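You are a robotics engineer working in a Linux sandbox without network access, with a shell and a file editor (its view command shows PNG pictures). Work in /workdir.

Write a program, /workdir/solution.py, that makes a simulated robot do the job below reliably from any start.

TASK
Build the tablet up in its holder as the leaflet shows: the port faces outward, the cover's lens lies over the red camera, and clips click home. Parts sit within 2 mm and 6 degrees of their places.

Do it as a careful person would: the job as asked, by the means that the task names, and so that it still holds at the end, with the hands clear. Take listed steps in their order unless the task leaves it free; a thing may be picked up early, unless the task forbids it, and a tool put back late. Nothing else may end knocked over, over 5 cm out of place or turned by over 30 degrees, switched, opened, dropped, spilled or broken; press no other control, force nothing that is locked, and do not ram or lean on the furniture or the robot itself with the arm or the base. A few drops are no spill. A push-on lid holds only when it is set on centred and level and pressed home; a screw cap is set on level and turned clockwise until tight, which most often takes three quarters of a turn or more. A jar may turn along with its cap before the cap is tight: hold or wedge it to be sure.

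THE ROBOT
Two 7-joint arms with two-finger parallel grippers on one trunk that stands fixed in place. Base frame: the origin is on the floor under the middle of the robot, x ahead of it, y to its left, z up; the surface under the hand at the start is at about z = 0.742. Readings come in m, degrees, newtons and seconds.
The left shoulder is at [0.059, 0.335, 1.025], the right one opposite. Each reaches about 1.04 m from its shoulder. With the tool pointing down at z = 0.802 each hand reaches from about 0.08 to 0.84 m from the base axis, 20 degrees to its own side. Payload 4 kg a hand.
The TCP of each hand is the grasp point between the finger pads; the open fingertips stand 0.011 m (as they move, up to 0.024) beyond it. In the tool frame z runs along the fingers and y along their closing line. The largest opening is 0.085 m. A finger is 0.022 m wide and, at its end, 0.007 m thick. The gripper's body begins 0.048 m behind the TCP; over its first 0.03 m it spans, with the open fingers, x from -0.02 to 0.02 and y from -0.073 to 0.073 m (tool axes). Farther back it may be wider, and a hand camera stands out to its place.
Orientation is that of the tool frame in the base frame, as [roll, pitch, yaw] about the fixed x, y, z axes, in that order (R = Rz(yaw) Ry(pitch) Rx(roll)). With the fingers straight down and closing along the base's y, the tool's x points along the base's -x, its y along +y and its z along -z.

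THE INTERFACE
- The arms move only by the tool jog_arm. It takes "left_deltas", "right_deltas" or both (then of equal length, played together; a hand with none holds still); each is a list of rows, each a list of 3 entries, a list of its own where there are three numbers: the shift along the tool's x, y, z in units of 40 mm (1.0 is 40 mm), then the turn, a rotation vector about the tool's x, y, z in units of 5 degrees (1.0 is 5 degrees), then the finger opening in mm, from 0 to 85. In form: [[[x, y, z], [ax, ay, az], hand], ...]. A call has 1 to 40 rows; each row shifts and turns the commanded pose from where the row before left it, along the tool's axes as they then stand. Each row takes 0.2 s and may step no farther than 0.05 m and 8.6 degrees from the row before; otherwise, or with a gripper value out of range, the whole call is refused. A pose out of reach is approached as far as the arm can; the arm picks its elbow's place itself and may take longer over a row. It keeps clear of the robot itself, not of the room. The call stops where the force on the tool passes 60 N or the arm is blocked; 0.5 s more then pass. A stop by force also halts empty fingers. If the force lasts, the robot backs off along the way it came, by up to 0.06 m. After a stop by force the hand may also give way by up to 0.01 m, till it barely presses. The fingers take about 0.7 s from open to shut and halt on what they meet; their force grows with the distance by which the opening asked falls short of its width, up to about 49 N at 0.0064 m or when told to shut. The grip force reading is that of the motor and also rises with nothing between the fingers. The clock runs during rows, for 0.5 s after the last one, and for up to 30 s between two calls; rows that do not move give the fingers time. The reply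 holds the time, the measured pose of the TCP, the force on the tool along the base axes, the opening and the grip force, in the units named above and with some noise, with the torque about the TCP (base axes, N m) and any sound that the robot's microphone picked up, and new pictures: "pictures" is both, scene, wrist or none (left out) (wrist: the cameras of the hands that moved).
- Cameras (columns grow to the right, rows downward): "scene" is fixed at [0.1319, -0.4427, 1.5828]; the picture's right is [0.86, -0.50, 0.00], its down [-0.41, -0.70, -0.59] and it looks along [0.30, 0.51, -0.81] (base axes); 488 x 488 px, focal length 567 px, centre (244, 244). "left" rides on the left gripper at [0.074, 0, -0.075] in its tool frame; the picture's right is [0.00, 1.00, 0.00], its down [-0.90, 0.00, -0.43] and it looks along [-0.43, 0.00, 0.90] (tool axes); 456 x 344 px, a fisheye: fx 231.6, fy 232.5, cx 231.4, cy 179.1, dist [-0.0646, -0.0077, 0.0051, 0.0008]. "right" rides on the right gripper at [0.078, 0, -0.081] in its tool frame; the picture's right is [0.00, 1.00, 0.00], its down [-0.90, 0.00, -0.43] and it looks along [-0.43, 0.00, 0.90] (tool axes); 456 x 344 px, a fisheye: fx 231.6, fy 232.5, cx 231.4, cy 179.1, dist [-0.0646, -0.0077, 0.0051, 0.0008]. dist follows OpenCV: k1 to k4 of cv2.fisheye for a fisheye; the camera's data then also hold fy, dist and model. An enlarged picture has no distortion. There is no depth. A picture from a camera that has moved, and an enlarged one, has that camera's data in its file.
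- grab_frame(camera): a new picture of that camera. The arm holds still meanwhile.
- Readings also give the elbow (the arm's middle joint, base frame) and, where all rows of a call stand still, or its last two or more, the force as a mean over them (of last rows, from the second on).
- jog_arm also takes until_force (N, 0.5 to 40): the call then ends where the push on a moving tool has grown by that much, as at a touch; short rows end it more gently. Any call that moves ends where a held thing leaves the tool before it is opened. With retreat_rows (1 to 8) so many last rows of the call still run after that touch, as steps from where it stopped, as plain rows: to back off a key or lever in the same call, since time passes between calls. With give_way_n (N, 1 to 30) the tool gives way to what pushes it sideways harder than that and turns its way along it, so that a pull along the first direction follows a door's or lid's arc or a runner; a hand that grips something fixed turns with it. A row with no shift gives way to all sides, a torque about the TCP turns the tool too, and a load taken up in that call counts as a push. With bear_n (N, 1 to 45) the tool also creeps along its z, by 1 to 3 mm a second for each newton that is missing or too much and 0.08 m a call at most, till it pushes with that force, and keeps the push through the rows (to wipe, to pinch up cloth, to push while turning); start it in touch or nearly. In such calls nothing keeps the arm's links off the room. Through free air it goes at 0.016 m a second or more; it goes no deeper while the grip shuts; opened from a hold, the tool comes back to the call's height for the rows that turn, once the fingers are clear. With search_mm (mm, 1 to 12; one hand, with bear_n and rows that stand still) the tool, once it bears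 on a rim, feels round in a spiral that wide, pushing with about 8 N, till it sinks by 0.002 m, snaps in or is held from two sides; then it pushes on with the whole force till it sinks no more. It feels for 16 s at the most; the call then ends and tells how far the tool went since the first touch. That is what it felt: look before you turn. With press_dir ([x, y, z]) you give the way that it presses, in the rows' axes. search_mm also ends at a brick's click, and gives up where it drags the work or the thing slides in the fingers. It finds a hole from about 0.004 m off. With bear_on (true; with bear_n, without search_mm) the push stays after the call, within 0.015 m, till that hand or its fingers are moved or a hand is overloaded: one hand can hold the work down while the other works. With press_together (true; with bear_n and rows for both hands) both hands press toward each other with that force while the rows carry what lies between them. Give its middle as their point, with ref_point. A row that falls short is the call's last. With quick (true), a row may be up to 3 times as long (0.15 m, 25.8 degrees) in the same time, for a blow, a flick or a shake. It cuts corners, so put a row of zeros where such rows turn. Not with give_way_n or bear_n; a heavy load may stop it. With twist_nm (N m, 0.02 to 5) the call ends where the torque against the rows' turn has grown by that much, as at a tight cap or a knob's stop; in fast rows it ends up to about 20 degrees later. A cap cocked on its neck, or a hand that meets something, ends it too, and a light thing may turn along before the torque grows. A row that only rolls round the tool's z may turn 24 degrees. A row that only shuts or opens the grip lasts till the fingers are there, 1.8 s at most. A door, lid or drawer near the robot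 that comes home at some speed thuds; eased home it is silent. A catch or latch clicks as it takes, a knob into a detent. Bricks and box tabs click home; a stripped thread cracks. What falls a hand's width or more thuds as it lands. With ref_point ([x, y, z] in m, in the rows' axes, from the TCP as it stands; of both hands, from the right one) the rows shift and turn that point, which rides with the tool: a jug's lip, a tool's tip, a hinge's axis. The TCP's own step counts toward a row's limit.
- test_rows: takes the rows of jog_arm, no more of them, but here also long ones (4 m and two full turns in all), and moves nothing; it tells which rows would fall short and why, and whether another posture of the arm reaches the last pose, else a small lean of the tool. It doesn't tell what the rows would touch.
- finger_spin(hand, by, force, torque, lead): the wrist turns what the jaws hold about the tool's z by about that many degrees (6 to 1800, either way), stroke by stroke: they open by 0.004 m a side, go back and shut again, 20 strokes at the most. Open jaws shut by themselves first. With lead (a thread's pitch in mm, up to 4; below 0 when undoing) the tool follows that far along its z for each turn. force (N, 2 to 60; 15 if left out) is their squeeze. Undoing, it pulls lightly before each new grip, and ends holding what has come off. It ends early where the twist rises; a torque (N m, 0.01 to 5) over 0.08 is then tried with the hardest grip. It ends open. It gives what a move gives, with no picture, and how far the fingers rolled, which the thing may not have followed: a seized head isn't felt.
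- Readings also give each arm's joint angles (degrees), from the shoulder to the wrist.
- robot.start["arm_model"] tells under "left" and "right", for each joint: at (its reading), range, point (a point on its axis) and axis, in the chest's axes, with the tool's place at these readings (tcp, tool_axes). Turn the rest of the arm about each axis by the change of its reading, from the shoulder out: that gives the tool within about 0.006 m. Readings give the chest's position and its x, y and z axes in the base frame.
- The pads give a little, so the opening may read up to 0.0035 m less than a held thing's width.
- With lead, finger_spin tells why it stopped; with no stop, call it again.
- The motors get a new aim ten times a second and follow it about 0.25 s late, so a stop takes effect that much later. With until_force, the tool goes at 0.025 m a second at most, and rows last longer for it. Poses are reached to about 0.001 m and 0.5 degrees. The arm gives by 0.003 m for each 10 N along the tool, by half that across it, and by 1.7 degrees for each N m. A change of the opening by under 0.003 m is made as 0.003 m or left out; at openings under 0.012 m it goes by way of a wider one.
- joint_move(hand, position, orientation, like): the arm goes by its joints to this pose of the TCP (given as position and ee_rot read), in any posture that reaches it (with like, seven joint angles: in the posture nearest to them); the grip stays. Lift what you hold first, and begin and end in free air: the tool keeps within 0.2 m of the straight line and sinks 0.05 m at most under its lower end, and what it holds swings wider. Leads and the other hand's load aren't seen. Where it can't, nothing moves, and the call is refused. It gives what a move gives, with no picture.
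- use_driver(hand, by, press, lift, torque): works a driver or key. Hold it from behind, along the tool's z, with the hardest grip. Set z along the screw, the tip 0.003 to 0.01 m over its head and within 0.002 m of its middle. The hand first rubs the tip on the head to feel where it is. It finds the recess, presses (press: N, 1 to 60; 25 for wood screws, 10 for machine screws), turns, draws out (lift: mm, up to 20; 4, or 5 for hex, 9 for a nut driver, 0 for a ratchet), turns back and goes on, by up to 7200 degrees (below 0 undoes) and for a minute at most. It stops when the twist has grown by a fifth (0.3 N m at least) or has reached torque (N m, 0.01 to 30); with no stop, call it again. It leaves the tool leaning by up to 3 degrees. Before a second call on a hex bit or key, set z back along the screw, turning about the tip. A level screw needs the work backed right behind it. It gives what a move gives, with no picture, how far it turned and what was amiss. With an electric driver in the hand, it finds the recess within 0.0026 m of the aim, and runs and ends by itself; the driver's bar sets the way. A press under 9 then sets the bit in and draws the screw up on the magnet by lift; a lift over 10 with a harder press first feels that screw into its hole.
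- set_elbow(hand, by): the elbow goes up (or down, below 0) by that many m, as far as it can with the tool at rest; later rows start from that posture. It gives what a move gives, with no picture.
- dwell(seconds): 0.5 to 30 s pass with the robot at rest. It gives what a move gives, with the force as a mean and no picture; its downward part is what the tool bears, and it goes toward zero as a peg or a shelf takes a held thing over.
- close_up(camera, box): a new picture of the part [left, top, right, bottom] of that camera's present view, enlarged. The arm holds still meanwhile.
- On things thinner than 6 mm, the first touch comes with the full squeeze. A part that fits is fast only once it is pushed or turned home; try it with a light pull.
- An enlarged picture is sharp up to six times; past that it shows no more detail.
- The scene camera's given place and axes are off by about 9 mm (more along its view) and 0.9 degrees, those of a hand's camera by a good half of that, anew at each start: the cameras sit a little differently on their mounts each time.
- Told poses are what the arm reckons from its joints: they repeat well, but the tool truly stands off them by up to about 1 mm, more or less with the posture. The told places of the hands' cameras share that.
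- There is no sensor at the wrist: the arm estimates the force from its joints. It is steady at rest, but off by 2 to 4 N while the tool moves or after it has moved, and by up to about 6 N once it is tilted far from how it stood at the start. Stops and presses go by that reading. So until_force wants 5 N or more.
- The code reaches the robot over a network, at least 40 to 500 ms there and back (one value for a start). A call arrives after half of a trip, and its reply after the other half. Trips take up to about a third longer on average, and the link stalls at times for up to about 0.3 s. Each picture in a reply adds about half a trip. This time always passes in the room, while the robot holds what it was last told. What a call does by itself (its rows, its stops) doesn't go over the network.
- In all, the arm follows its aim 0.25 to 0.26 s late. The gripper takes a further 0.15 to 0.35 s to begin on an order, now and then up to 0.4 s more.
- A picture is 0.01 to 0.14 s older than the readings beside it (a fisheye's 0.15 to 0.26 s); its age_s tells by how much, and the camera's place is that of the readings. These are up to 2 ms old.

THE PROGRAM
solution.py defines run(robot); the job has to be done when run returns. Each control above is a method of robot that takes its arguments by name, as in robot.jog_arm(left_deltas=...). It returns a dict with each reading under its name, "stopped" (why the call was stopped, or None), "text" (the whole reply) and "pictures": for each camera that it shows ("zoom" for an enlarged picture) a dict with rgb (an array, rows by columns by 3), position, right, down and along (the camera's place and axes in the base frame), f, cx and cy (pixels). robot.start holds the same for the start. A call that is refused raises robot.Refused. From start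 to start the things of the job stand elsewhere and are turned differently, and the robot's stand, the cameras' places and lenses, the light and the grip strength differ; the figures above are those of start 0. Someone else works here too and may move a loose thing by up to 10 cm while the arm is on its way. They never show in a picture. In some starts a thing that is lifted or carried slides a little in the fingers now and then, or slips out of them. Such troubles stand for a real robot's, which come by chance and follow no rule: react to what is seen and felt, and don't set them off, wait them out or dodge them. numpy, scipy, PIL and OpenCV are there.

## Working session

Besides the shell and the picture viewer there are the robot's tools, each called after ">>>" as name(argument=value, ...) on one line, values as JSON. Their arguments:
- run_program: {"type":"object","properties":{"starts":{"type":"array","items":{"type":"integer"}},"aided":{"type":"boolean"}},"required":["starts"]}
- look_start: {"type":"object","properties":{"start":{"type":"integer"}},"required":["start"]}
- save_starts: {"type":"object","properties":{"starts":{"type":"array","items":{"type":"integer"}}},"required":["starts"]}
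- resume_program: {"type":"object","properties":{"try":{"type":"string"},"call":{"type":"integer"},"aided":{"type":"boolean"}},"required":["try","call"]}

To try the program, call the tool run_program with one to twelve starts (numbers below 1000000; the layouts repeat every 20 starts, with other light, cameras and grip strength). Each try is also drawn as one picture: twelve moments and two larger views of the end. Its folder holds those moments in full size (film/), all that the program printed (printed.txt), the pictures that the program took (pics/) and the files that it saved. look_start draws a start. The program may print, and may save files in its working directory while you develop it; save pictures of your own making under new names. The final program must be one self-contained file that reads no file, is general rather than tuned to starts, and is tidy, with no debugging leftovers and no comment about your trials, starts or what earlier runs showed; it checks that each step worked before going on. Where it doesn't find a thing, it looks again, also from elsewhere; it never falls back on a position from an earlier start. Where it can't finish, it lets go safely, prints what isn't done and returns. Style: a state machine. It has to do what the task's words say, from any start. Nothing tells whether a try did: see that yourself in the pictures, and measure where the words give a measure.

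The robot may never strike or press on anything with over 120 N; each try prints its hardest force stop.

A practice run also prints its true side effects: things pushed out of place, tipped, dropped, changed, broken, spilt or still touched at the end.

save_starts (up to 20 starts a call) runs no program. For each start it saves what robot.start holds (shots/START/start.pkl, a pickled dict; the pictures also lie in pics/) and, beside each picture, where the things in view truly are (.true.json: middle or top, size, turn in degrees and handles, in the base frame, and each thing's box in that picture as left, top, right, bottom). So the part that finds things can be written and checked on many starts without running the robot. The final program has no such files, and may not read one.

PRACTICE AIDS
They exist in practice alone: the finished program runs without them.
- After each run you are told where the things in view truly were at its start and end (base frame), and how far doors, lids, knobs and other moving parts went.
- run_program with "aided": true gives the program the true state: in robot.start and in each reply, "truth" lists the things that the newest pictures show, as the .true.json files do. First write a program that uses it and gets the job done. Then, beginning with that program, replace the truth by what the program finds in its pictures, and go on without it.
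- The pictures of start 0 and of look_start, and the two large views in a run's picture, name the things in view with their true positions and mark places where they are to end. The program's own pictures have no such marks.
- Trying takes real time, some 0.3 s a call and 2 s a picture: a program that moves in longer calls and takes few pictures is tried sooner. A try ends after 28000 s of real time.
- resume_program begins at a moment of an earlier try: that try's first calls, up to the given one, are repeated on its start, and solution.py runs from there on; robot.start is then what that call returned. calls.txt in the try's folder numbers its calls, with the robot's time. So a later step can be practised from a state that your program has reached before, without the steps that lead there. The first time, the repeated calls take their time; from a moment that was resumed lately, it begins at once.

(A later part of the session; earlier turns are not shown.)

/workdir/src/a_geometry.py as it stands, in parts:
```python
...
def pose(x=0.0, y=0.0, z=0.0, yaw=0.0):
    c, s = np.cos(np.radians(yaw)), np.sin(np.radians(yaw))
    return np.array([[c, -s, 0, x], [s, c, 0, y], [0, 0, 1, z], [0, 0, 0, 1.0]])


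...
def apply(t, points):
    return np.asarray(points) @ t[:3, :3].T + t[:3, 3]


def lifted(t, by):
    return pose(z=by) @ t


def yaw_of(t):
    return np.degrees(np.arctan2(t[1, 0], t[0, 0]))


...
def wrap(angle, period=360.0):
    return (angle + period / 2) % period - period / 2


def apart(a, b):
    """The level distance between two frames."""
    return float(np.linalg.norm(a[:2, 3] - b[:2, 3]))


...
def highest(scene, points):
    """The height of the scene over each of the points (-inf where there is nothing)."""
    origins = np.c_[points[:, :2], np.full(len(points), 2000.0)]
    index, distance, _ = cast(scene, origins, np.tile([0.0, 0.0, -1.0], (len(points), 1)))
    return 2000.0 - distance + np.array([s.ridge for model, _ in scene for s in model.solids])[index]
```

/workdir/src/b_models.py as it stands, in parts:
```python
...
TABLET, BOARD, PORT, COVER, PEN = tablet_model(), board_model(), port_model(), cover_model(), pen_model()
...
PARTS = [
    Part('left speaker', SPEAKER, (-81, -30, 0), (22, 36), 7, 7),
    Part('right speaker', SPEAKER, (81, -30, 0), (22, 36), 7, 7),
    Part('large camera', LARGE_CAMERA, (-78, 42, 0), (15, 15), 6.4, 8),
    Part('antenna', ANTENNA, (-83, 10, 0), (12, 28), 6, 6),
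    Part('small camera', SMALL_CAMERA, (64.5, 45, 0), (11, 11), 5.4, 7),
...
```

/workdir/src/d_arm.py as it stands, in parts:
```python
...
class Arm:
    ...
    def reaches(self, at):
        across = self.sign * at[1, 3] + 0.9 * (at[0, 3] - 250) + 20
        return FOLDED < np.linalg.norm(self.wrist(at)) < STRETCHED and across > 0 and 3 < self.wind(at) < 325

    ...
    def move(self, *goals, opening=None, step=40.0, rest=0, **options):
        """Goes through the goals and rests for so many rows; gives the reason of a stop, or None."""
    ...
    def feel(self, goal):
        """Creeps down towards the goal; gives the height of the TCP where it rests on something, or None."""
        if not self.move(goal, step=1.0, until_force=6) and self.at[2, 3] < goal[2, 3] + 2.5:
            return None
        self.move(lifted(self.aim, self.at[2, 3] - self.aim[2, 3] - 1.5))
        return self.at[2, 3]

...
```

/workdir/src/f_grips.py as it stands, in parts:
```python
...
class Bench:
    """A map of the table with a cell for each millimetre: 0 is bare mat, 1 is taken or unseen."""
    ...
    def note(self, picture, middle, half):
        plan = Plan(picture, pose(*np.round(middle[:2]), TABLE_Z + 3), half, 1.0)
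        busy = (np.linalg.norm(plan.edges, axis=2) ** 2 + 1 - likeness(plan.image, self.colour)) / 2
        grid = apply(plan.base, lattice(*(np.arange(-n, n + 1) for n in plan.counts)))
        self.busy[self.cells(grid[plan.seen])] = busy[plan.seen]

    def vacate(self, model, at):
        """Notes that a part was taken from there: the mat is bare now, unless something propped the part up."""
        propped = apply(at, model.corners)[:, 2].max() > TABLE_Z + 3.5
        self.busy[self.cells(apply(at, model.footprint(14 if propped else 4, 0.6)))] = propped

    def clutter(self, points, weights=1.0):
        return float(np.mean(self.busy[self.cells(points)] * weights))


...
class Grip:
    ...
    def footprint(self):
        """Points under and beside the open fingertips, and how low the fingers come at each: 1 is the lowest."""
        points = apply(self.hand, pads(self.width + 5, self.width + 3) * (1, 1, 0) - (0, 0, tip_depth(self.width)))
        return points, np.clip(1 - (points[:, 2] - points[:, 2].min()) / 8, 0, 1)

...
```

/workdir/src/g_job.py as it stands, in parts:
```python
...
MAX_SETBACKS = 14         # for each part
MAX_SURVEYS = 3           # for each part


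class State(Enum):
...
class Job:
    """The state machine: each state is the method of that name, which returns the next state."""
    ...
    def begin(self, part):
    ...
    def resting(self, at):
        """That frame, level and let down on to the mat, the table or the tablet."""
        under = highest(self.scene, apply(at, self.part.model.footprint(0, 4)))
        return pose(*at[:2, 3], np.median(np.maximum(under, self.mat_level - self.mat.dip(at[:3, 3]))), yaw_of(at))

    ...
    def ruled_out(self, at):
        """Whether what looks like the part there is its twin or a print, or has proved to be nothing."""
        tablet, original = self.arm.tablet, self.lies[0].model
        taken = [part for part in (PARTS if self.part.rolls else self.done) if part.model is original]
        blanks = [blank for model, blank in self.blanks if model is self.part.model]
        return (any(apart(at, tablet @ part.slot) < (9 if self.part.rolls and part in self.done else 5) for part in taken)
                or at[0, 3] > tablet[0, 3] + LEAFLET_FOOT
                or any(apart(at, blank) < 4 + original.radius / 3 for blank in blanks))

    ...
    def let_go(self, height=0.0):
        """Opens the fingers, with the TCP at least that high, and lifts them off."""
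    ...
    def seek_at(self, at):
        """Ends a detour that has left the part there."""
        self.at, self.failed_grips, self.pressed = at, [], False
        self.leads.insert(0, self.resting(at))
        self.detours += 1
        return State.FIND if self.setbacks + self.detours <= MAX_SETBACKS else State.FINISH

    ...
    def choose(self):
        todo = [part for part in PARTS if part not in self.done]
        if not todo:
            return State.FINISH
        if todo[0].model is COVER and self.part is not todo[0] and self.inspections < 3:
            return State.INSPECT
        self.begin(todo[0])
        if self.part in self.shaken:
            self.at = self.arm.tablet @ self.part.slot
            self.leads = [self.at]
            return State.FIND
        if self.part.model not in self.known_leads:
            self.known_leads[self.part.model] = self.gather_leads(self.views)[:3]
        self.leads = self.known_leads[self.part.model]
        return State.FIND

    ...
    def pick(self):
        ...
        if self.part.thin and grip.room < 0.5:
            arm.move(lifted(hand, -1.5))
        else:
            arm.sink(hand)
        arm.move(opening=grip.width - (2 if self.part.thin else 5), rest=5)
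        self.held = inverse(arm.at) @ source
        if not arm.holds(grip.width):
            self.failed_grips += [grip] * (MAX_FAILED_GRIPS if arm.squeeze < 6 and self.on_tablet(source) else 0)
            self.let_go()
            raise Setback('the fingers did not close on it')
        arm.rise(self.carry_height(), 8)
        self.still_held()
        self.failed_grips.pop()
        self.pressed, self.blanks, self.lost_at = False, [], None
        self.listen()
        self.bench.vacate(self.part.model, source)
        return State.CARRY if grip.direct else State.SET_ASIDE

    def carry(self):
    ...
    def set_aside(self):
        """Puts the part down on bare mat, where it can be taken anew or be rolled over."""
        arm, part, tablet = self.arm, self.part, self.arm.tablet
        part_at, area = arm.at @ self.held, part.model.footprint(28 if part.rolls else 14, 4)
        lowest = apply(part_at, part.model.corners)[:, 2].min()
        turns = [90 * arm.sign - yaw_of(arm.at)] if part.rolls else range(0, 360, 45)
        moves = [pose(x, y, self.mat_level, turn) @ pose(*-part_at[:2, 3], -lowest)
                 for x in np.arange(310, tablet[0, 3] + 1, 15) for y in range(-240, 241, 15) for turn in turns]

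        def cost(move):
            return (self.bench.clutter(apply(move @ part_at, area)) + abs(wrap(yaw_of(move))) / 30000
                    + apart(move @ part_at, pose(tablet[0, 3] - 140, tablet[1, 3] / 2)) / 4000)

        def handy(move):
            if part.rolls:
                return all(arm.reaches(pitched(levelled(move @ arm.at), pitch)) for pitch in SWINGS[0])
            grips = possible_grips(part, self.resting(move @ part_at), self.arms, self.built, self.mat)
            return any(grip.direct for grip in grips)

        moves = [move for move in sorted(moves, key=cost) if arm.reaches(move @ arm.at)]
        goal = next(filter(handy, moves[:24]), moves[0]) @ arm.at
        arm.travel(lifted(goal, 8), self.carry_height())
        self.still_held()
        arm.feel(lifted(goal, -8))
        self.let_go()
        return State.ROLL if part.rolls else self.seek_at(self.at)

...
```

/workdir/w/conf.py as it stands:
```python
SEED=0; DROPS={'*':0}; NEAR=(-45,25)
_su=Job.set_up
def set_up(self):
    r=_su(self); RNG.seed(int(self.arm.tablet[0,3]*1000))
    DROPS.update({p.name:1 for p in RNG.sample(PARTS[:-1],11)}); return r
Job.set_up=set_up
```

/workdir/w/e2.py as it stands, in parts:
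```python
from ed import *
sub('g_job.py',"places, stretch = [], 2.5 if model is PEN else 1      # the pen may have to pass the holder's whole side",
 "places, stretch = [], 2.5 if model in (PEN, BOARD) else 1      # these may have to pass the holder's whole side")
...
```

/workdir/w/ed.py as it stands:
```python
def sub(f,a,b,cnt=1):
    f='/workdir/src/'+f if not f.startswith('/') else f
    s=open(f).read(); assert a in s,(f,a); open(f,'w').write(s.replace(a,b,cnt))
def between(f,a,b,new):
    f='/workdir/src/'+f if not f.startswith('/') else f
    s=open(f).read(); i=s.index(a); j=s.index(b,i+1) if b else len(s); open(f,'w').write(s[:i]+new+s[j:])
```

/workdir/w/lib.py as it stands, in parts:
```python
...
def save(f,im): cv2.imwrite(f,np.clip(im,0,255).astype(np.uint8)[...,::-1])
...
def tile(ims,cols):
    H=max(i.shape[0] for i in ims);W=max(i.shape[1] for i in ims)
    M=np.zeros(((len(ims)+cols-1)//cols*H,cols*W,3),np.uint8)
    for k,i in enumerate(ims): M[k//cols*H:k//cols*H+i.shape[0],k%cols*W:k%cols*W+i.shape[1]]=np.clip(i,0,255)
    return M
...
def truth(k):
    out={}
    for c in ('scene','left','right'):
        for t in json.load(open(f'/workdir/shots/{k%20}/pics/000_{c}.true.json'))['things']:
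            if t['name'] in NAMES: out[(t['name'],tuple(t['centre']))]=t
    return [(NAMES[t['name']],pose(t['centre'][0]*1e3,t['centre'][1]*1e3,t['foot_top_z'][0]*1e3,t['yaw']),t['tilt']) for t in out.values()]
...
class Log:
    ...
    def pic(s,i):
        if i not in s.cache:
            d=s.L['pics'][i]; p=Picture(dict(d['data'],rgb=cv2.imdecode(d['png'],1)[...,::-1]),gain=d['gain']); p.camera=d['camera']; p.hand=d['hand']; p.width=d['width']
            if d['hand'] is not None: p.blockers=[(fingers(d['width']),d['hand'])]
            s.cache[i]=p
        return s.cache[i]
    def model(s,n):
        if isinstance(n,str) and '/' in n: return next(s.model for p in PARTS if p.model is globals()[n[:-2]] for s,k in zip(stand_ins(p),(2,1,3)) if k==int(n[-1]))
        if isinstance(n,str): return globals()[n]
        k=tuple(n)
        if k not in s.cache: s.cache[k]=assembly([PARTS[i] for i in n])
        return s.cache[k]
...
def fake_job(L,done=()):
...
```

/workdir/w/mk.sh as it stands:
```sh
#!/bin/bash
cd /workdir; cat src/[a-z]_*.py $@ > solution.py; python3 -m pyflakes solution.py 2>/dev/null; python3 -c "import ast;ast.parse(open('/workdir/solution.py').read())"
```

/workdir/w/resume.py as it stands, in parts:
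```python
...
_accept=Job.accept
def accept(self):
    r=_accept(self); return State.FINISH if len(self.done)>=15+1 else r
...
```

```bash
cd /workdir; grep -v "offset\| fit " runs/066_start519/dev.txt | cut -c1-170 | head -150
```

```text
SET_UP left speaker [call 2, 0 s, cpu 1]
left [570.67  40.55 753.66] -89.85511583750353 [ 5.01  1.82 -4.8   0.31  0.18 -0.6 ] [0.93 0.97 1.02]
right [570.23  40.99 754.36] -89.86892615731043 [-3.27  0.62  3.27 -0.26  0.18  0.18] [0.93 0.95 0.98]
CHOOSE right bridge [call 22, 1603 s, cpu 3]
INSPECT right bridge [call 22, 1603 s, cpu 3]
     pinpoint 0.76
left speaker: no longer seen in its place
     pinpoint 0.80
     pinpoint 0.53
     pinpoint 0.17
antenna: no longer seen in its place
     pinpoint 0.53
     pinpoint 0.48
     pinpoint 0.75
     pinpoint 0.64
     pinpoint 0.58
     pinpoint 0.74
     pinpoint 0.49
     pinpoint 0.60
CHOOSE left speaker [call 28, 1613 s, cpu 8]
FIND left speaker [call 28, 1613 s, cpu 8]
     pinpoint 0.81
     #18 fit_freely SPEAKER q=0.68 [541.19 125.08 753.72] yaw 96.6 tilt 0.1 d [-0.17  0.25  0.07  0.01  0.07 -1.07]
APPROACH left speaker [call 30, 1622 s, cpu 12]
     #20 fit_freely SPEAKER q=0.74 [541.79 125.36 753.76] yaw 96.3 tilt 0.2 d [ 0.21 -0.63  0.03 -0.02 -0.31 -0.3 ]
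     #21 fit_freely SPEAKER q=0.73 [541.19 125.27 755.65] yaw 96.7 tilt 0.5 d [ 0.18 -0.02  1.92 -0.46 -0.32  0.08]
PICK left speaker [call 32, 1629 s, cpu 16]
     grip left hand [541.19 125.27 782.24] yaw 7 rel [ 0.   0.  26.6  0.   0.  90. ] w 22.0 room 1.7 bite 2.8 True cost -0.95 expo 0
     feel 780.1 tips 756.6 rel [0.31 0.13 5.87] [0.1, -0.2, 1.9]
     fingers 17.0 -> 22.4, 28 N [1.3, 0.8, -1.5]
CARRY left speaker [call 39, 1643 s, cpu 16]
SEAT left speaker [call 40, 1645 s, cpu 16]
     feel 781.4 tips 757.5 rel [-0.38 -0.65  7.13] [1.8, -0.3, 2.2]
     fingers 25.5 -> 25.2, 0 N [2.0, -0.2, 0.0]
CHECK left speaker [call 46, 1654 s, cpu 16]
     pinpoint 0.89
     #24 fit_freely SPEAKER q=0.98 [540.39 121.3  753.68] yaw 90.1 tilt 0.0 d [-0.21  0.09  0.02 -0.02  0.   -0.84]
PRESS left speaker [call 48, 1656 s, cpu 18]
     feel 784.2 tips 760.3 rel [-0.19  0.03  5.66] [2.1, 0.0, 1.9]
CHOOSE left speaker [call 52, 1666 s, cpu 18]
FIND antenna [call 52, 1666 s, cpu 18]
     pinpoint 0.20
     #26 fit_freely ANTENNA q=0.60 [579.92 123.87 753.65] yaw 89.6 tilt 0.2 d [ 0.01 -0.4  -0.01 -0.04 -0.19 -0.75]
     pinpoint 0.27
     #46 fit_freely ANTENNA q=0.75 [577.56 114.15 753.66] yaw 43.6 tilt 0.4 d [-0.1   0.41  0.   -0.01  0.36  0.43]
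     leads [(612.0, 41.0, 760.0, 0), (579.0, 114.0, 754.0, 44), (583.0, 124.0, 754.0, 96), (588.0, 115.0, 754.0, 0), (522.0, 14.0, 760.0, 0)]
     pinpoint 0.19
     #66 fit_freely ANTENNA q=0.54 [615.54  41.02 760.18] yaw 0.2 tilt 0.2 d [ 0.06  0.04  0.02 -0.05 -0.23  2.7 ]
     pinpoint 0.18
     #86 fit_freely ANTENNA q=0.56 [580.77 123.3  753.65] yaw 89.9 tilt 0.2 d [-0.03 -0.38 -0.01 -0.15 -0.08 -0.45]
     pinpoint 0.27
     #106 fit_freely ANTENNA q=0.78 [577.85 114.25 753.69] yaw 43.9 tilt 0.4 d [-0.04 -0.13  0.03 -0.04  0.37  0.76]
RUMMAGE antenna [call 60, 1695 s, cpu 39]
     leads [(612.0, 41.0, 760.0, 0), (579.0, 114.0, 754.0, 44), (526.0, 39.0, 754.0, 88), (588.0, 114.0, 754.0, 0), (608.0, 103.0, 754.0, 88)]
     pinpoint 0.64
     #126 fit_freely ANTENNA/2 q=0.71 [611.32  41.45 760.19] yaw 0.3 tilt 0.3 d [-0.1   0.24  0.03  0.05 -0.3   0.31]
     ghost 0.17
     pinpoint 0.64
     pinpoint 0.84
     #127 fit_freely ANTENNA/2 q=0.76 [577.67 113.95 753.66] yaw 43.8 tilt 0.5 d [-0.06 -0.12  0.01 -0.06  0.45 -0.52]
APPROACH antenna [call 64, 1717 s, cpu 45]
     #128 fit_freely ANTENNA/2 q=0.83 [577.45 113.73 753.73] yaw 45.5 tilt 0.3 d [-0.31 -0.    0.06 -0.01 -0.14  1.76]
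PICK antenna [call 66, 1723 s, cpu 48]
     grip left hand [577.82 114.11 782.77] yaw -134 rel [-0.52  0.   29.05  0.   25.   -0.  ] w 28.0 room 0.4 bite 2.2 False cost 1.80 expo 0
     feel 781.6 tips 758.6 rel [-0.12 -0.51  5.7 ] [-0.1, 1.3, 3.0]
     fingers 23.0 -> 28.3, 28 N [0.2, 1.1, -1.5]
SET_ASIDE antenna [call 72, 1735 s, cpu 48]
     feel 768.2 tips 744.7 rel [-0.67 -0.52  5.37] [1.1, 1.5, 2.8]
     fingers 31.5 -> 31.2, 0 N [1.3, 1.1, 0.2]
ROLL antenna [call 77, 1748 s, cpu 48]
     fingers 23.0 -> 27.9, 27 N [1.8, -0.8, 0.5]
     fingers 33.5 -> 34.1, 0 N [0.3, 0.8, 0.6]
     fingers 23.0 -> 27.9, 28 N [1.6, -0.4, -0.7]
     fingers 33.5 -> 34.1, 0 N [0.8, -0.2, -1.4]
FIND antenna [call 89, 1778 s, cpu 48]
     pinpoint 0.82
     #129 fit_freely ANTENNA q=1.00 [413.72 -15.84 741.8 ] yaw 89.9 tilt 0.0 d [-0.11 -0.06 -0.06  0.04 -0.    0.32]
APPROACH antenna [call 91, 1783 s, cpu 50]
     #130 fit_freely ANTENNA q=0.98 [413.72 -15.66 741.76] yaw 89.9 tilt 0.3 d [ 0.18  0.01 -0.04  0.19  0.15  0.01]
PICK antenna [call 93, 1788 s, cpu 53]
     grip left hand [413.72 -15.66 768.61] yaw -0 rel [ 0.    0.   26.85  0.    0.   90.  ] w 12.0 room 2.7 bite 1.8 True cost -0.43 expo 0
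     feel 765.8 tips 741.7 rel [-0.02  0.26  5.98] [1.4, 0.4, 2.1]
     fingers 7.0 -> 12.0, 28 N [1.3, -0.5, -1.2]
CARRY antenna [call 99, 1800 s, cpu 53]
SEAT antenna [call 100, 1803 s, cpu 53]
     feel 780.5 tips 756.4 rel [-0.11  0.01  6.04] [1.4, 0.7, 2.0]
     fingers 15.5 -> 14.8, 0 N [2.1, 0.2, -0.6]
CHECK antenna [call 107, 1813 s, cpu 53]
     pinpoint 0.88
     #133 fit_freely ANTENNA q=1.00 [580.1  123.19 753.61] yaw 89.8 tilt 0.1 d [ 0.06 -0.09 -0.05  0.07 -0.    0.24]
CHOOSE antenna [call 109, 1816 s, cpu 54]
INSPECT antenna [call 109, 1816 s, cpu 54]
     pinpoint 0.78
     pinpoint 0.54
     pinpoint 0.55
     pinpoint 0.48
     pinpoint 0.75
     pinpoint 0.66
     pinpoint 0.58
     pinpoint 0.73
     pinpoint 0.51
     pinpoint 0.61
     pinpoint 0.75
     pinpoint 0.74
CHOOSE cover [call 115, 1826 s, cpu 59]
     leads [(535.0, 258.0, 742.0, 3), (613.0, 260.0, 742.0, -179), (541.0, 174.0, 742.0, -179), (415.0, -372.0, 742.0, 87)]
FIND cover [call 115, 1826 s, cpu 80]
     pinpoint 0.84
     #153 fit_freely COVER q=0.93 [535.19 257.49 740.37] yaw 4.3 tilt 0.3 d [-0.06 -0.52  1.51  0.25  0.12 -0.19]
APPROACH cover [call 117, 1854 s, cpu 94]
     #154 fit_freely COVER q=0.93 [534.98 257.5  740.73] yaw 4.3 tilt 0.3 d [-0.21  0.03  0.35 -0.14 -0.37 -0.02]
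PICK cover [call 119, 1872 s, cpu 95]
     grip left hand [534.98 257.5  775.76] yaw 4 rel [ 0.    0.   35.03  0.    0.   -0.  ] w 28.0 room 11.5 bite 9.0 True cost -0.55 expo 0
     feel None tips 752.7 rel [-0.18 -0.6  -0.06] [1.2, 0.5, 1.0]
     fingers 23.0 -> 27.9, 28 N [1.4, 0.5, 0.3]
CARRY cover [call 124, 1882 s, cpu 95]
SEAT cover [call 125, 1890 s, cpu 95]
     feel 792.4 tips 768.9 rel [ 0.43 -0.03  6.64] [1.7, 0.7, 3.1]
     fingers 31.5 -> 31.2, 0 N [1.3, 0.7, -0.6]
CHECK cover [call 132, 1903 s, cpu 95]
     pinpoint 0.79
     #157 fit_freely COVER q=0.92 [570.1   40.03 757.32] yaw -89.8 tilt 0.2 d [ 0.49  0.75  0.66 -0.02  0.18  0.19]
PRESS cover [call 134, 1905 s, cpu 111]
     feel 803.3 tips 779.4 rel [ 0.51 -0.23  6.76] [0.4, 0.1, 2.6]
     bear 15 z 803.1 [-2.1, 2.0, 14.8]
   [139] heard: snap snap
     bear 30 z 802.1 [-8.6, 5.9, 30.1]
FINISH cover [call 141, 1935 s, cpu 111]
Not done: pen
```

```bash
cd /workdir/w; cat > e3.py <<'E'
from ed import *
sub('g_job.py',"""        return State.CARRY if grip.direct else State.SET_ASIDE
""","""        lay_on_parts = highest(self.scene, apply(source, self.part.model.footprint(-12, 10))).max() > arm.tablet[2, 3]
        return State.CARRY if grip.direct and not (lay_on_parts and self.may_inspect(self.part)) else State.SET_ASIDE
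""")
sub('g_job.py',"""        self.let_go()
        return State.ROLL if part.rolls else self.seek_at(self.at)
""","""        self.let_go()
        if self.may_inspect(part):
            self.known_leads[part.model] = [self.resting(self.at)]
            return State.INSPECT
        return State.ROLL if part.rolls else self.seek_at(self.at)
""")
sub('g_job.py','"""Puts the part down on bare mat, where it can be taken anew or be rolled over."""','"""Puts the part down on bare mat, to be taken anew or rolled over, or so that it hides nothing."""')
sub('g_job.py',"if todo[0].model is COVER and self.part is not todo[0] and self.inspections < 3:","if self.may_inspect(todo[0]) and self.part is not todo[0]:")
sub('g_job.py',"""    def accept(self):""","""    def may_inspect(self, next_part):
        return next_part.model is COVER and self.inspections < MAX_INSPECTIONS

    def accept(self):""")
sub('g_job.py',"MAX_SURVEYS = 3           # for each part\n","MAX_SURVEYS = 3           # for each part\nMAX_INSPECTIONS = 4\n")
sub('g_job.py',"""            return (self.bench.clutter(apply(move @ part_at, area)) + abs(wrap(yaw_of(move))) / 30000
""","""            return (self.bench.clutter(apply(move @ part_at, area)) * max(1.0, part.model.radius / 20)
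                    + abs(wrap(yaw_of(move))) / 30000
""")
E
python3 e3.py; cat >> resume.py <<'E'
_su3=Job.set_up
def set_up(self):
    _su3(self); self.begin(PARTS[15]); self.inspections=1; return State.CHOOSE
Job.set_up=set_up
Job.accept=_accept
E
cp conf.py conf_063.py; echo "SEED=3; DROPS={'*':0,'cover':2}; NEAR=(-60,-10)" > conf.py; cd ..; w/mk.sh w/devtools.py w/resume.py w/conf.py w/faults2.py
```

```text
(no output)
```

>>> resume_program(try="063_start519", call=660)

```text
start 519: the program ran to its end; ended at 2258 s after 246 calls; force stops 0; side effects: none; picture: runs/067_start519/film.png
truly, at the start (base frame, m): tablet speaker middle [0.464, 0.11, 0.745], turned 123.0 degrees; tablet speaker middle [0.353, 0.123, 0.745], turned 67.0 degrees; antenna block middle [0.36, -0.118, 0.745], turned -138.0 degrees; vibration motor middle [0.375, -0.069, 0.745], turned 2.0 degrees; charging port board middle [0.603, -0.194, 0.745], turned -67.0 degrees; large camera middle [0.369, -0.198, 0.746], turned -22.0 degrees; small camera middle [0.401, -0.149, 0.745], turned -56.0 degrees; tablet main board middle [0.49, -0.175, 0.751], turned -90.0 degrees; tablet battery middle [0.477, -0.239, 0.745], turned -95.0 degrees; tablet battery middle [0.619, -0.117, 0.745], turned -5.0 degrees; battery bridge middle [0.557, -0.113, 0.744], turned 136.0 degrees; battery bridge middle [0.415, -0.258, 0.744], turned -1.0 degrees; shield can middle [0.364, -0.012, 0.744], turned 6.0 degrees; card reader middle [0.448, -0.112, 0.744], turned -29.0 degrees; modem module middle [0.603, -0.232, 0.744], turned 24.0 degrees; tablet back cover middle [0.535, 0.257, 0.753], turned 4.0 degrees
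truly, at the end (base frame, m): tablet speaker middle [0.54, 0.121, 0.757], turned 90.0 degrees; tablet speaker middle [0.54, -0.041, 0.757], turned 90.0 degrees; antenna block middle [0.58, 0.123, 0.757], turned 89.0 degrees; vibration motor middle [0.576, -0.041, 0.757], turned 97.0 degrees; charging port board middle [0.603, -0.045, 0.757], turned -90.0 degrees; large camera middle [0.612, 0.118, 0.758], turned 0.0 degrees; small camera middle [0.615, -0.025, 0.757], turned -89.0 degrees; tablet main board middle [0.61, 0.04, 0.756], turned -90.0 degrees; tablet battery middle [0.552, 0.007, 0.757], turned -90.0 degrees; tablet battery middle [0.553, 0.073, 0.757], turned -90.0 degrees; battery bridge middle [0.592, 0.073, 0.759], turned -90.0 degrees; battery bridge middle [0.592, 0.007, 0.759], turned -90.0 degrees; shield can middle [0.613, 0.04, 0.759], turned 90.0 degrees; card reader middle [0.616, 0.071, 0.759], turned -90.0 degrees; modem module middle [0.616, 0.009, 0.759], turned 90.0 degrees; tablet back cover middle [0.57, 0.04, 0.768], turned -90.0 degrees
The tablet is built.
```

```bash
cd /workdir; grep -v "offset\| fit \|pinpoint\|ghost" runs/067_start519/dev.txt | cut -c1-170 | head -170
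```

```text
SET_UP left speaker [call 2, 0 s, cpu 1]
left [570.67  40.55 753.66] -89.85511583750353 [ 5.01  1.82 -4.8   0.31  0.18 -0.6 ] [0.93 0.97 1.02]
right [570.23  40.99 754.36] -89.86892615731043 [-3.27  0.62  3.27 -0.26  0.18  0.18] [0.93 0.95 0.98]
CHOOSE cover [call 22, 1603 s, cpu 3]
     leads [(535.0, 258.0, 742.0, 3), (613.0, 260.0, 742.0, -179), (415.0, -372.0, 742.0, 87)]
FIND cover [call 22, 1603 s, cpu 27]
     #0 fit_freely COVER q=0.95 [535.27 257.37 740.52] yaw 4.3 tilt 0.3 d [ 0.01  0.63  1.66  0.24  0.1  -0.18]
APPROACH cover [call 24, 1632 s, cpu 43]
     #1 fit_freely COVER q=0.95 [535.26 257.5  740.84] yaw 4.3 tilt 0.3 d [ 0.    0.13  0.32 -0.07 -0.32 -0.03]
PICK cover [call 26, 1652 s, cpu 44]
     grip left hand [535.26 257.5  775.88] yaw 4 rel [ 0.    0.   35.03  0.    0.    0.  ] w 28.0 room 11.5 bite 9.0 True cost -0.55 expo 0
     feel None tips 752.7 rel [ 0.44  0.4  -0.18] [0.9, 0.5, -0.8]
     fingers 23.0 -> 27.9, 28 N [0.4, 0.9, -0.1]
CARRY cover [call 31, 1662 s, cpu 44]
FAULT 1 part in tablet [-64.21 -13.59  16.28] after 0 0 0
cover, carry: let fall by the harness
RECOVER cover [call 33, 1672 s, cpu 44]
FIND cover [call 34, 1673 s, cpu 44]
     #2 fit_freely COVER q=0.95 [549.26 136.16 755.11] yaw -99.2 tilt 6.8 d [-0.29  0.35  4.45  4.45 -5.21  0.65]
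APPROACH cover [call 36, 1680 s, cpu 61]
     #3 fit_freely COVER q=0.95 [549.24 136.35 755.28] yaw -99.2 tilt 6.6 d [-0.17 -0.04  0.2  -0.2   0.12 -0.01]
PICK cover [call 38, 1700 s, cpu 62]
     grip left hand [547.   138.69 790.17] yaw 81 rel [  1.17   0.    35.01   8.04  -0.   179.82] w 28.0 room 4.3 bite 9.0 True cost -0.47 expo 0
     feel 788.4 tips 765.3 rel [-0.38 -0.27  9.01] [0.5, -0.3, 3.6]
     fingers 23.0 -> 27.9, 28 N [1.5, -0.8, -1.4]
SET_ASIDE cover [call 44, 1712 s, cpu 62]
     feel None tips 758.5 rel [-0.55 -0.1   0.13] [2.7, 0.3, 1.3]
     fingers 31.5 -> 31.2, 0 N [1.2, 0.2, 0.0]
INSPECT cover [call 48, 1725 s, cpu 63]
left speaker: no longer seen in its place
antenna: no longer seen in its place
CHOOSE left speaker [call 54, 1736 s, cpu 69]
FIND left speaker [call 54, 1736 s, cpu 69]
     #22 fit_freely SPEAKER q=0.66 [542.58 120.39 753.74] yaw 102.6 tilt 0.1 d [-0.07  0.29  0.08 -0.06  0.05  0.38]
APPROACH left speaker [call 56, 1745 s, cpu 73]
     #24 fit_freely SPEAKER q=0.76 [542.46 122.26 753.82] yaw 101.2 tilt 0.7 d [ 1.85 -0.3   0.09 -0.07 -0.72 -1.48]
     #25 fit_freely SPEAKER q=0.85 [542.48 120.42 756.5 ] yaw 101.6 tilt 0.1 d [ 0.06  0.09  2.76  0.2  -0.09 -1.02]
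     #26 fit_freely SPEAKER q=0.94 [542.29 120.41 756.47] yaw 101.5 tilt 0.2 d [ 0.03  0.19 -0.03  0.04 -0.15 -0.17]
PICK left speaker [call 60, 1761 s, cpu 79]
     grip left hand [548.17 121.61 783.07] yaw 11 rel [ 0.   6.  26.6  0.   0.  90. ] w 22.0 room 2.5 bite 2.8 True cost -0.64 expo 0
     feel 780.0 tips 756.5 rel [ 0.23 -0.31  5.77] [0.4, 0.2, 3.9]
     fingers 17.0 -> 22.0, 28 N [1.3, 0.6, -0.3]
CARRY left speaker [call 66, 1773 s, cpu 79]
SEAT left speaker [call 67, 1775 s, cpu 79]
     feel None tips 757.4 rel [0.19 0.12 0.27] [0.5, 0.5, 0.7]
     fingers 25.5 -> 26.0, 0 N [0.4, 0.5, 0.8]
CHECK left speaker [call 73, 1783 s, cpu 79]
     #29 fit_freely SPEAKER q=0.98 [540.45 121.24 753.68] yaw 90.0 tilt 0.0 d [-0.11  0.04  0.02 -0.01  0.01 -0.98]
PRESS left speaker [call 75, 1785 s, cpu 82]
     feel 784.5 tips 760.6 rel [ 0.3  -0.35  5.96] [2.6, 0.3, 2.0]
CHOOSE left speaker [call 79, 1797 s, cpu 82]
FIND antenna [call 79, 1797 s, cpu 82]
     #31 fit_freely ANTENNA q=0.63 [578.95 123.73 753.68] yaw 89.7 tilt 0.2 d [ 0.22  0.48  0.02  0.03 -0.21 -0.67]
     #51 fit_freely ANTENNA q=0.78 [577.54 114.03 753.66] yaw 43.6 tilt 0.3 d [0.05 0.34 0.   0.   0.27 0.42]
     leads [(612.0, 41.0, 760.0, 0), (579.0, 114.0, 754.0, 44), (583.0, 124.0, 754.0, 96), (588.0, 116.0, 754.0, 0), (526.0, 39.0, 754.0, 87)]
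     #71 fit_freely ANTENNA q=0.54 [615.64  40.98 760.19] yaw 0.1 tilt 0.2 d [ 0.15  0.01  0.03 -0.02 -0.24  2.64]
     #91 fit_freely ANTENNA q=0.53 [580.98 123.24 753.65] yaw 89.9 tilt 0.2 d [ 0.12 -0.48 -0.01 -0.17 -0.1  -0.44]
     #111 fit_freely ANTENNA q=0.77 [578.01 114.16 753.68] yaw 43.9 tilt 0.3 d [-0.09 -0.22  0.02  0.01  0.33  0.72]
RUMMAGE antenna [call 87, 1827 s, cpu 105]
     leads [(612.0, 41.0, 760.0, 0), (579.0, 114.0, 754.0, 44), (526.0, 39.0, 754.0, 88), (609.0, 103.0, 754.0, 88), (569.0, 116.0, 754.0, 175)]
     #131 fit_freely ANTENNA/2 q=0.70 [611.29  41.22 760.18] yaw 0.3 tilt 0.3 d [-0.17  0.25  0.03  0.03 -0.32  0.25]
     #132 fit_freely ANTENNA/2 q=0.76 [577.49 113.93 753.66] yaw 43.8 tilt 0.4 d [-0.21  0.01  0.   -0.05  0.42 -0.5 ]
APPROACH antenna [call 91, 1851 s, cpu 112]
     #133 fit_freely ANTENNA/2 q=0.83 [577.66 113.9  753.72] yaw 45.6 tilt 0.3 d [ 0.1  -0.14  0.06 -0.02 -0.14  1.83]
PICK antenna [call 93, 1858 s, cpu 116]
     grip left hand [578.02 114.27 782.77] yaw -134 rel [-0.52 -0.   29.06  0.   25.   -0.  ] w 28.0 room 0.4 bite 2.2 False cost 1.81 expo 0
     feel 781.6 tips 758.5 rel [-0.22 -0.47  5.7 ] [0.5, 1.4, 3.1]
     fingers 23.0 -> 28.3, 27 N [1.0, 0.6, -0.6]
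SET_ASIDE antenna [call 99, 1870 s, cpu 116]
     feel 769.2 tips 745.7 rel [ 0.39 -1.19  5.94] [2.3, 1.7, 0.2]
     fingers 31.5 -> 31.2, 0 N [2.5, 1.5, -0.8]
ROLL antenna [call 104, 1883 s, cpu 116]
     fingers 23.0 -> 27.9, 28 N [1.5, -0.4, 0.2]
     fingers 33.5 -> 34.1, 0 N [0.9, 1.1, -0.2]
     fingers 23.0 -> 27.9, 28 N [1.6, -0.9, -0.1]
     fingers 33.5 -> 34.1, 0 N [0.8, 1.5, -0.6]
FIND antenna [call 116, 1912 s, cpu 116]
     #134 fit_freely ANTENNA q=0.99 [430.33 -17.56 741.8 ] yaw 90.3 tilt 0.0 d [ 0.01  0.06 -0.06 -0.03 -0.01 -0.09]
APPROACH antenna [call 118, 1918 s, cpu 119]
     #135 fit_freely ANTENNA q=0.99 [430.45 -17.44 741.75] yaw 90.2 tilt 0.2 d [ 0.11 -0.13 -0.04  0.17  0.12 -0.08]
PICK antenna [call 120, 1923 s, cpu 121]
     grip left hand [430.45 -17.44 768.6 ] yaw 0 rel [ 0.    0.   26.85  0.    0.   90.  ] w 12.0 room 2.7 bite 1.8 True cost -0.42 expo 0
     feel 765.9 tips 741.8 rel [ 0.25 -0.76  6.08] [0.2, 0.1, 1.9]
     fingers 7.0 -> 12.0, 29 N [0.0, 0.2, -0.7]
CARRY antenna [call 126, 1936 s, cpu 121]
SEAT antenna [call 127, 1938 s, cpu 121]
     feel 783.0 tips 758.9 rel [ 0.76 -0.46  8.2 ] [0.8, 0.9, 3.0]
     feel 783.1 tips 759.0 rel [-0.01 -0.63  8.17] [1.3, 1.1, 1.8]
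     feel 780.7 tips 756.6 rel [0.79 0.28 5.66] [2.7, 0.1, 2.4]
     fingers 15.5 -> 14.8, 0 N [3.2, -0.4, 0.0]
CHECK antenna [call 145, 1963 s, cpu 122]
     #142 fit_freely ANTENNA q=1.00 [580.41 123.26 753.61] yaw 89.6 tilt 0.1 d [-0.11  0.11 -0.05  0.08  0.01 -0.01]
CHOOSE antenna [call 147, 1965 s, cpu 123]
INSPECT antenna [call 147, 1965 s, cpu 123]
CHOOSE cover [call 153, 1975 s, cpu 128]
FIND cover [call 153, 1975 s, cpu 128]
     #162 fit_freely COVER q=0.95 [ 472.15 -150.77  742.28] yaw -9.0 tilt 0.5 d [-0.85 -0.56  3.42  0.43 -0.24 -0.36]
APPROACH cover [call 157, 1989 s, cpu 143]
     #163 fit_freely COVER q=0.76 [ 471.21 -150.59  742.85] yaw -9.0 tilt 0.8 d [-0.95  0.03  0.58  0.05 -0.45 -0.02]
PICK cover [call 159, 2007 s, cpu 145]
     grip right hand [ 471.21 -150.59  777.89] yaw -9 rel [ 0.    0.   35.03  0.    0.    0.  ] w 28.0 room 11.5 bite 9.0 True cost -0.69 expo 0
     feel None tips 755.1 rel [0.69 0.09 0.31] [-1.7, 1.3, 0.9]
     fingers 23.0 -> 27.9, 28 N [-1.5, 1.5, 0.8]
CARRY cover [call 166, 2020 s, cpu 145]
FAULT 2 part in tablet [ 86.21 -25.18  17.49] after 0 0 0
cover, carry: let fall by the harness
RECOVER cover [call 168, 2026 s, cpu 145]
FIND cover [call 169, 2027 s, cpu 145]
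     #164 fit_freely COVER q=0.89 [ 531.62 -102.57  755.32] yaw -74.9 tilt 2.7 d [-1.76  0.48  6.95  1.9   1.95  0.03]
APPROACH cover [call 171, 2030 s, cpu 160]
     #165 fit_freely COVER q=0.85 [ 531.54 -102.23  755.77] yaw -74.9 tilt 2.6 d [-0.37  0.03  0.44 -0.03 -0.13  0.06]
PICK cover [call 173, 2048 s, cpu 161]
     grip right hand [ 530.62 -103.2   790.78] yaw -75 rel [-0.41 -0.   35.03  0.   -1.82 -0.  ] w 28.0 room 24.6 bite 9.0 True cost -0.50 expo 0
     feel None tips 768.1 rel [ 0.18 -0.4   0.42] [-0.3, 0.4, -1.0]
     fingers 23.0 -> 27.9, 28 N [0.0, 0.5, -0.6]
SET_ASIDE cover [call 179, 2059 s, cpu 161]
     feel 779.9 tips 756.4 rel [0.34 0.47 5.52] [0.2, 0.9, 1.1]
     fingers 31.5 -> 31.2, 0 N [0.2, 2.3, -0.2]
INSPECT cover [call 184, 2070 s, cpu 162]
CHOOSE cover [call 192, 2086 s, cpu 167]
FIND cover [call 192, 2086 s, cpu 167]
     #184 fit_freely COVER q=0.92 [400.58 103.12 741.25] yaw -74.7 tilt 0.6 d [-0.25  0.5   1.69 -0.41 -0.38 -0.16]
APPROACH cover [call 194, 2094 s, cpu 182]
     #185 fit_freely COVER q=0.89 [400.61 103.32 741.82] yaw -74.7 tilt 0.3 d [-0.17  0.07  0.57  0.1   0.21  0.  ]
PICK cover [call 196, 2113 s, cpu 183]
     grip left hand [400.61 103.32 776.86] yaw 105 rel [  0.     0.    35.03   0.     0.   180.  ] w 28.0 room 11.5 bite 9.0 True cost -0.68 expo 0
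     feel None tips 753.8 rel [-0.41  0.08  0.04] [0.4, 0.7, -0.6]
     fingers 23.0 -> 27.9, 32 N [-0.3, 0.7, 0.0]
CARRY cover [call 203, 2126 s, cpu 183]
SEAT cover [call 204, 2128 s, cpu 183]
     feel 791.4 tips 767.9 rel [ 0.2  -0.08  6.57] [0.8, 0.4, 1.1]
     fingers 31.5 -> 31.2, 0 N [1.1, 0.4, -0.3]
CHECK cover [call 211, 2142 s, cpu 184]
     #188 fit_freely COVER q=0.88 [570.82  40.7  757.27] yaw -90.0 tilt 0.3 d [-0.14  0.17  0.61 -0.15 -0.31 -0.04]
PRESS cover [call 213, 2144 s, cpu 199]
     feel 803.2 tips 779.3 rel [-0.01 -0.34  6.66] [0.6, 0.0, 1.7]
     bear 15 z 802.9 [-3.4, 2.8, 14.6]
   [218] heard: snap snap
     bear 30 z 802.0 [-8.0, 8.1, 30.4]
CHOOSE cover [call 220, 2173 s, cpu 200]
     leads [(420.0, 45.0, 742.0, 167), (198.0, 296.0, 740.0, 89), (198.0, 144.0, 740.0, 89), (198.0, 286.0, 740.0, 89), (240.0, 195.0, 740.0, 0)]
FIND pen [call 220, 2173 s, cpu 225]
     #250 fit_freely PEN q=0.89 [420.19  45.18 741.51] yaw 166.6 tilt 0.4 d [ 0.55 -0.2  -0.35  0.    0.39  0.21]
APPROACH pen [call 223, 2205 s, cpu 229]
     #251 fit_freely PEN q=0.67 [420.2   45.22 741.56] yaw 166.6 tilt 0.6 d [-0.   -0.04  0.06 -0.    0.17 -0.01]
PICK pen [call 225, 2212 s, cpu 230]
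     grip left hand [420.2   45.22 766.09] yaw -13 rel [  0.     0.    24.52   0.     0.   180.  ] w 7.6 room 0.4 bite 2.7 True cost -1.18 expo 0
     feel 765.7 tips 741.6 rel [0.4  0.28 5.99] [0.9, 1.8, 3.1]
     fingers 2.6 -> 8.1, 39 N [1.1, 1.6, 0.7]
CARRY pen [call 231, 2224 s, cpu 230]
SEAT pen [call 232, 2229 s, cpu 231]
     feel 790.1 tips 766.0 rel [0.17 0.11 6.06] [0.5, 0.0, 2.7]
     fingers 13.0 -> 12.7, 0 N [1.1, -0.6, 1.0]
CHECK pen [call 238, 2238 s, cpu 231]
     #254 fit_freely PEN q=0.84 [528.76  39.91 765.9 ] yaw 90.2 tilt 0.3 d [-0.21 -0.13 -2.95 -0.    0.32  0.49]
PRESS pen [call 240, 2240 s, cpu 236]
   [242] heard: snap snap
     feel 796.8 tips 772.9 rel [0.59 0.27 5.46] [-0.5, 1.2, 3.1]
CHOOSE pen [call 244, 2253 s, cpu 236]
FINISH pen [call 244, 2253 s, cpu 236]
The tablet is built.
```

```bash
cd /workdir/w; cat > e4.py <<'E'
from ed import *
sub('g_job.py',"""        lowest = apply(part_at, part.model.corners)[:, 2].min()
        turns =""","""        heights = apply(part_at, part.model.corners)[:, 2]
        turns =""")
sub('g_job.py',"pose(*-part_at[:2, 3], -lowest)","pose(*-part_at[:2, 3], -heights.min())")
sub('g_job.py',"for y in range(-240, 241, 15) for turn","for y in range(-300, 301, 15) for turn")
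sub('g_job.py',"* max(1.0, part.model.radius / 20)","* max(1.0, part.model.radius / 25) ** 2")
sub('g_job.py',"arm.feel(lifted(goal, -8))","arm.feel(lifted(goal, -8 - np.ptp(heights) / 2))")
sub('g_job.py','''        blanks = [blank for model, blank in self.blanks if model is self.part.model]
        return (any(apart(at, tablet @ part.slot) < (9 if self.part.rolls and part in self.done else 5) for part in taken)
''','''        blanks = [blank for model, blank in self.blanks if model is self.part.model]
        return (any(apart(at, tablet @ part.slot) < 5 + 4 * (part in self.done and self.part.rolls > 0)
                    for part in taken)
''')
E
python3 e4.py; cat > t1.py <<'E'
from lib import *
# where the cover would be set aside, on the final maps of whole runs
ims=[]
for run in ('063_start510','063_start513','063_start517','063_start519','050_start306','050_start315','050_start318','044_start300'):
    L=Log(run); j=fake_job(L,range(15)); tablet=j.arm.tablet
    j.bench=Bench(j.bench.colour)
    for i,m,h in L.L['views'] if 'views' in L.L else []: j.bench.note(L.pic(i),m,h)
    k=int(run.split('start')[1]); T=truth(k)
    pen=[h['at'] for h in L.shots if h['tag']=='APPROACH pen'][0]
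    for n,a,_ in T: j.bench.vacate(globals()[n],pose(*a[:2,3],742,yaw_of(a)))
    j.bench.vacate(COVER,tablet)
    area=COVER.footprint(14,4); part_at=tablet
    moves=[pose(x,y,742,turn)@pose(*-part_at[:2,3],-tablet[2,3]) for x in np.arange(310,tablet[0,3]+1,15) for y in range(-300,301,15) for turn in range(0,360,45)]
    def cost(move): return j.bench.clutter(apply(move@part_at,area))*(COVER.radius/25)**2+abs(wrap(yaw_of(move)))/30000+apart(move@part_at,pose(tablet[0,3]-140,tablet[1,3]/2))/4000
    im=cv2.cvtColor(np.uint8(j.bench.busy*255),cv2.COLOR_GRAY2RGB)
    moves=sorted(moves,key=cost)
    for arm,col in zip(j.arms,((255,0,0),(0,255,0))):
        m=next(m for m in moves if arm.reaches(lifted(m@part_at,35)) or arm.reaches(lifted(m@part_at,35)@pose(yaw=180)))
        c=apply(m@part_at,COVER.corners[[0,1,3,2]])[:,:2]+(0,800); cv2.polylines(im,[np.int32(c)],True,col,2)
    c=apply(pen,PEN.corners[[0,1,3,2]])[:,:2]+(0,800); cv2.polylines(im,[np.int32(c)],True,(255,255,0),1)
    ims.append(cv2.resize(im[330:1270,230:800],None,fx=.6,fy=.6,interpolation=cv2.INTER_AREA))
save('/workdir/w/a.png',tile(ims,4))
E
time python3 t1.py
```

```text
real	0m11.088s
user	0m11.188s
sys	0m0.498s
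```

View /workdir/w/a.png

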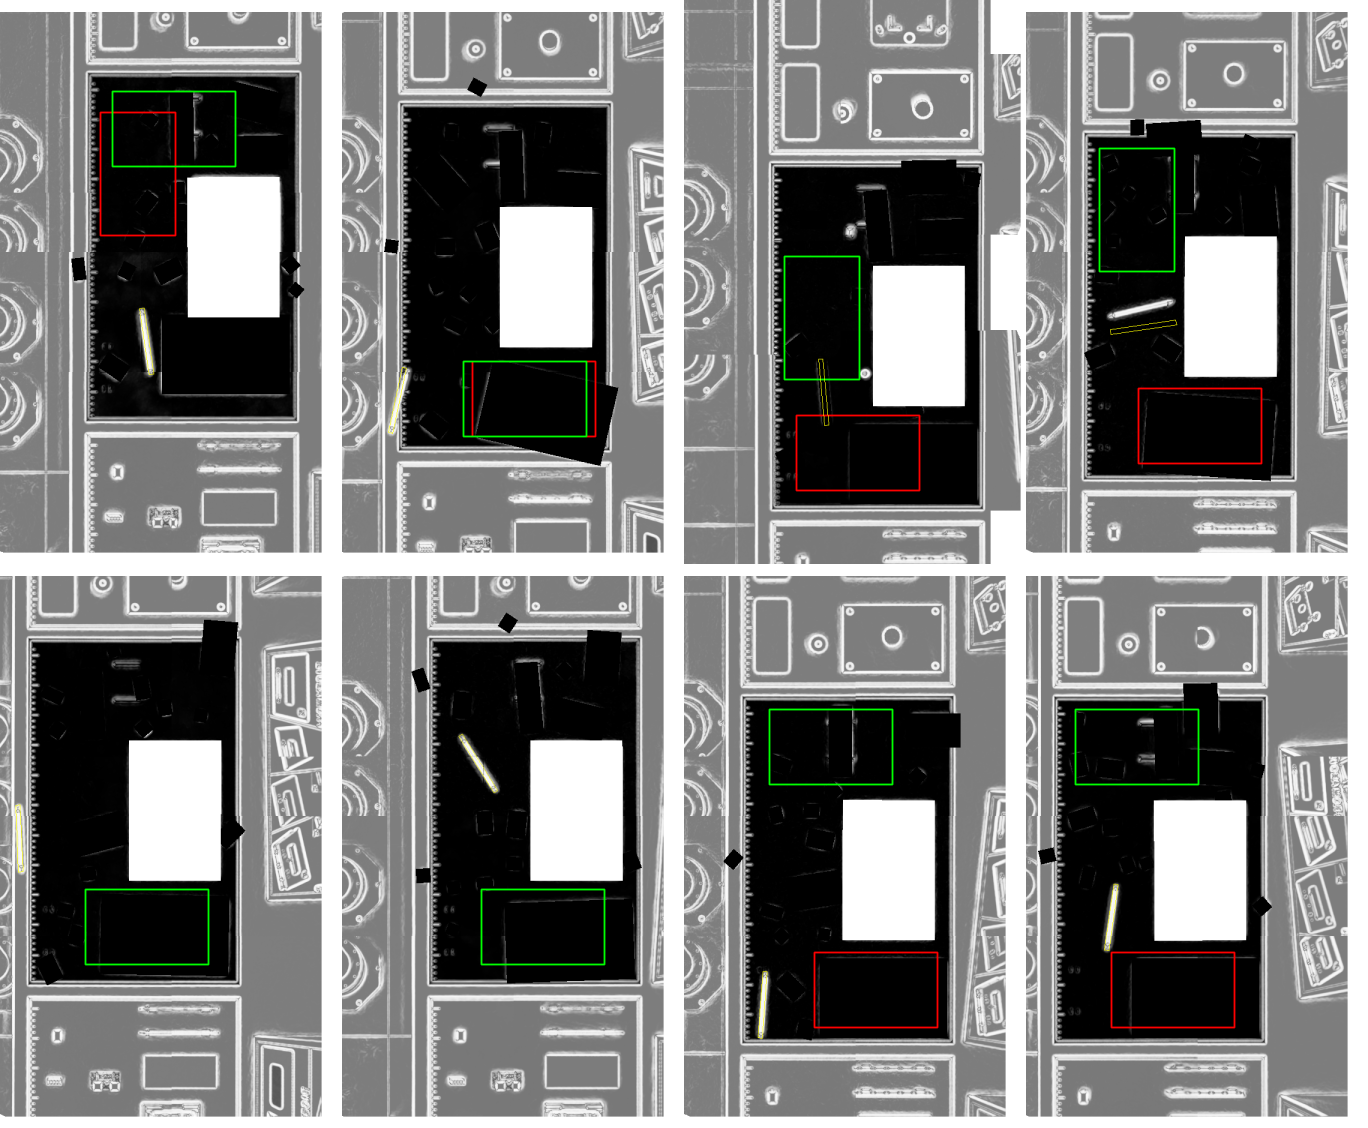

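```bash
cd /workdir/w; python3 mkresume.py 063_start515 7 right 700 -105 760 -88 1; cd ..; w/mk.sh w/devtools.py w/resume.py
```

```text
(no output)
```

>>> resume_program(try="063_start515", call=349)

```text
start 515: the program ran to its end; ended at 1345 s after 115 calls; force stops 0; side effects: none; picture: runs/068_start515/film.png
truly, at the start (base frame, m): tablet speaker middle [0.521, -0.036, 0.745], turned -174.0 degrees; tablet speaker middle [0.43, -0.235, 0.745], turned 5.0 degrees; antenna block middle [0.361, -0.277, 0.743], turned -19.0 degrees; vibration motor middle [0.416, 0.069, 0.745], turned -8.0 degrees; charging port board middle [0.711, 0.025, 0.745], turned 159.0 degrees; large camera middle [0.365, 0.049, 0.744], turned -2.0 degrees; small camera middle [0.414, 0.139, 0.745], turned 110.0 degrees; tablet main board middle [0.541, -0.247, 0.751], turned -95.0 degrees; tablet battery middle [0.624, -0.211, 0.745], turned -76.0 degrees; tablet battery middle [0.664, -0.313, 0.745], turned -176.0 degrees; battery bridge middle [0.601, -0.292, 0.744], turned 134.0 degrees; battery bridge middle [0.506, -0.372, 0.744], turned 33.0 degrees; shield can middle [0.468, -0.039, 0.744], turned -94.0 degrees; card reader middle [0.468, 0.063, 0.744], turned 174.0 degrees; modem module middle [0.517, 0.029, 0.744], turned 2.0 degrees; tablet back cover middle [0.609, 0.158, 0.753], turned -2.0 degrees
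truly, at the end (base frame, m): tablet speaker middle [0.591, 0.021, 0.757], turned 90.0 degrees; tablet speaker middle [0.59, -0.14, 0.757], turned 90.0 degrees; antenna block middle [0.631, 0.024, 0.757], turned -89.0 degrees; vibration motor middle [0.625, -0.14, 0.757], turned 35.0 degrees; charging port board middle [0.654, -0.144, 0.757], turned -90.0 degrees; large camera middle [0.662, 0.019, 0.758], turned -90.0 degrees; small camera middle [0.666, -0.124, 0.757], turned 90.0 degrees; tablet main board middle [0.66, -0.059, 0.756], turned -90.0 degrees; tablet battery middle [0.624, -0.211, 0.745], turned -76.0 degrees; tablet battery middle [0.664, -0.313, 0.745], turned -176.0 degrees; battery bridge middle [0.601, -0.292, 0.744], turned 134.0 degrees; battery bridge middle [0.506, -0.372, 0.744], turned 33.0 degrees; shield can middle [0.468, -0.039, 0.744], turned -94.0 degrees; card reader middle [0.468, 0.063, 0.744], turned 174.0 degrees; modem module middle [0.517, 0.029, 0.744], turned 2.0 degrees; tablet back cover middle [0.609, 0.158, 0.753], turned -2.0 degrees
Not done: modem, card reader, shield can, left battery, right battery, left bridge, right bridge, cover, pen
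```

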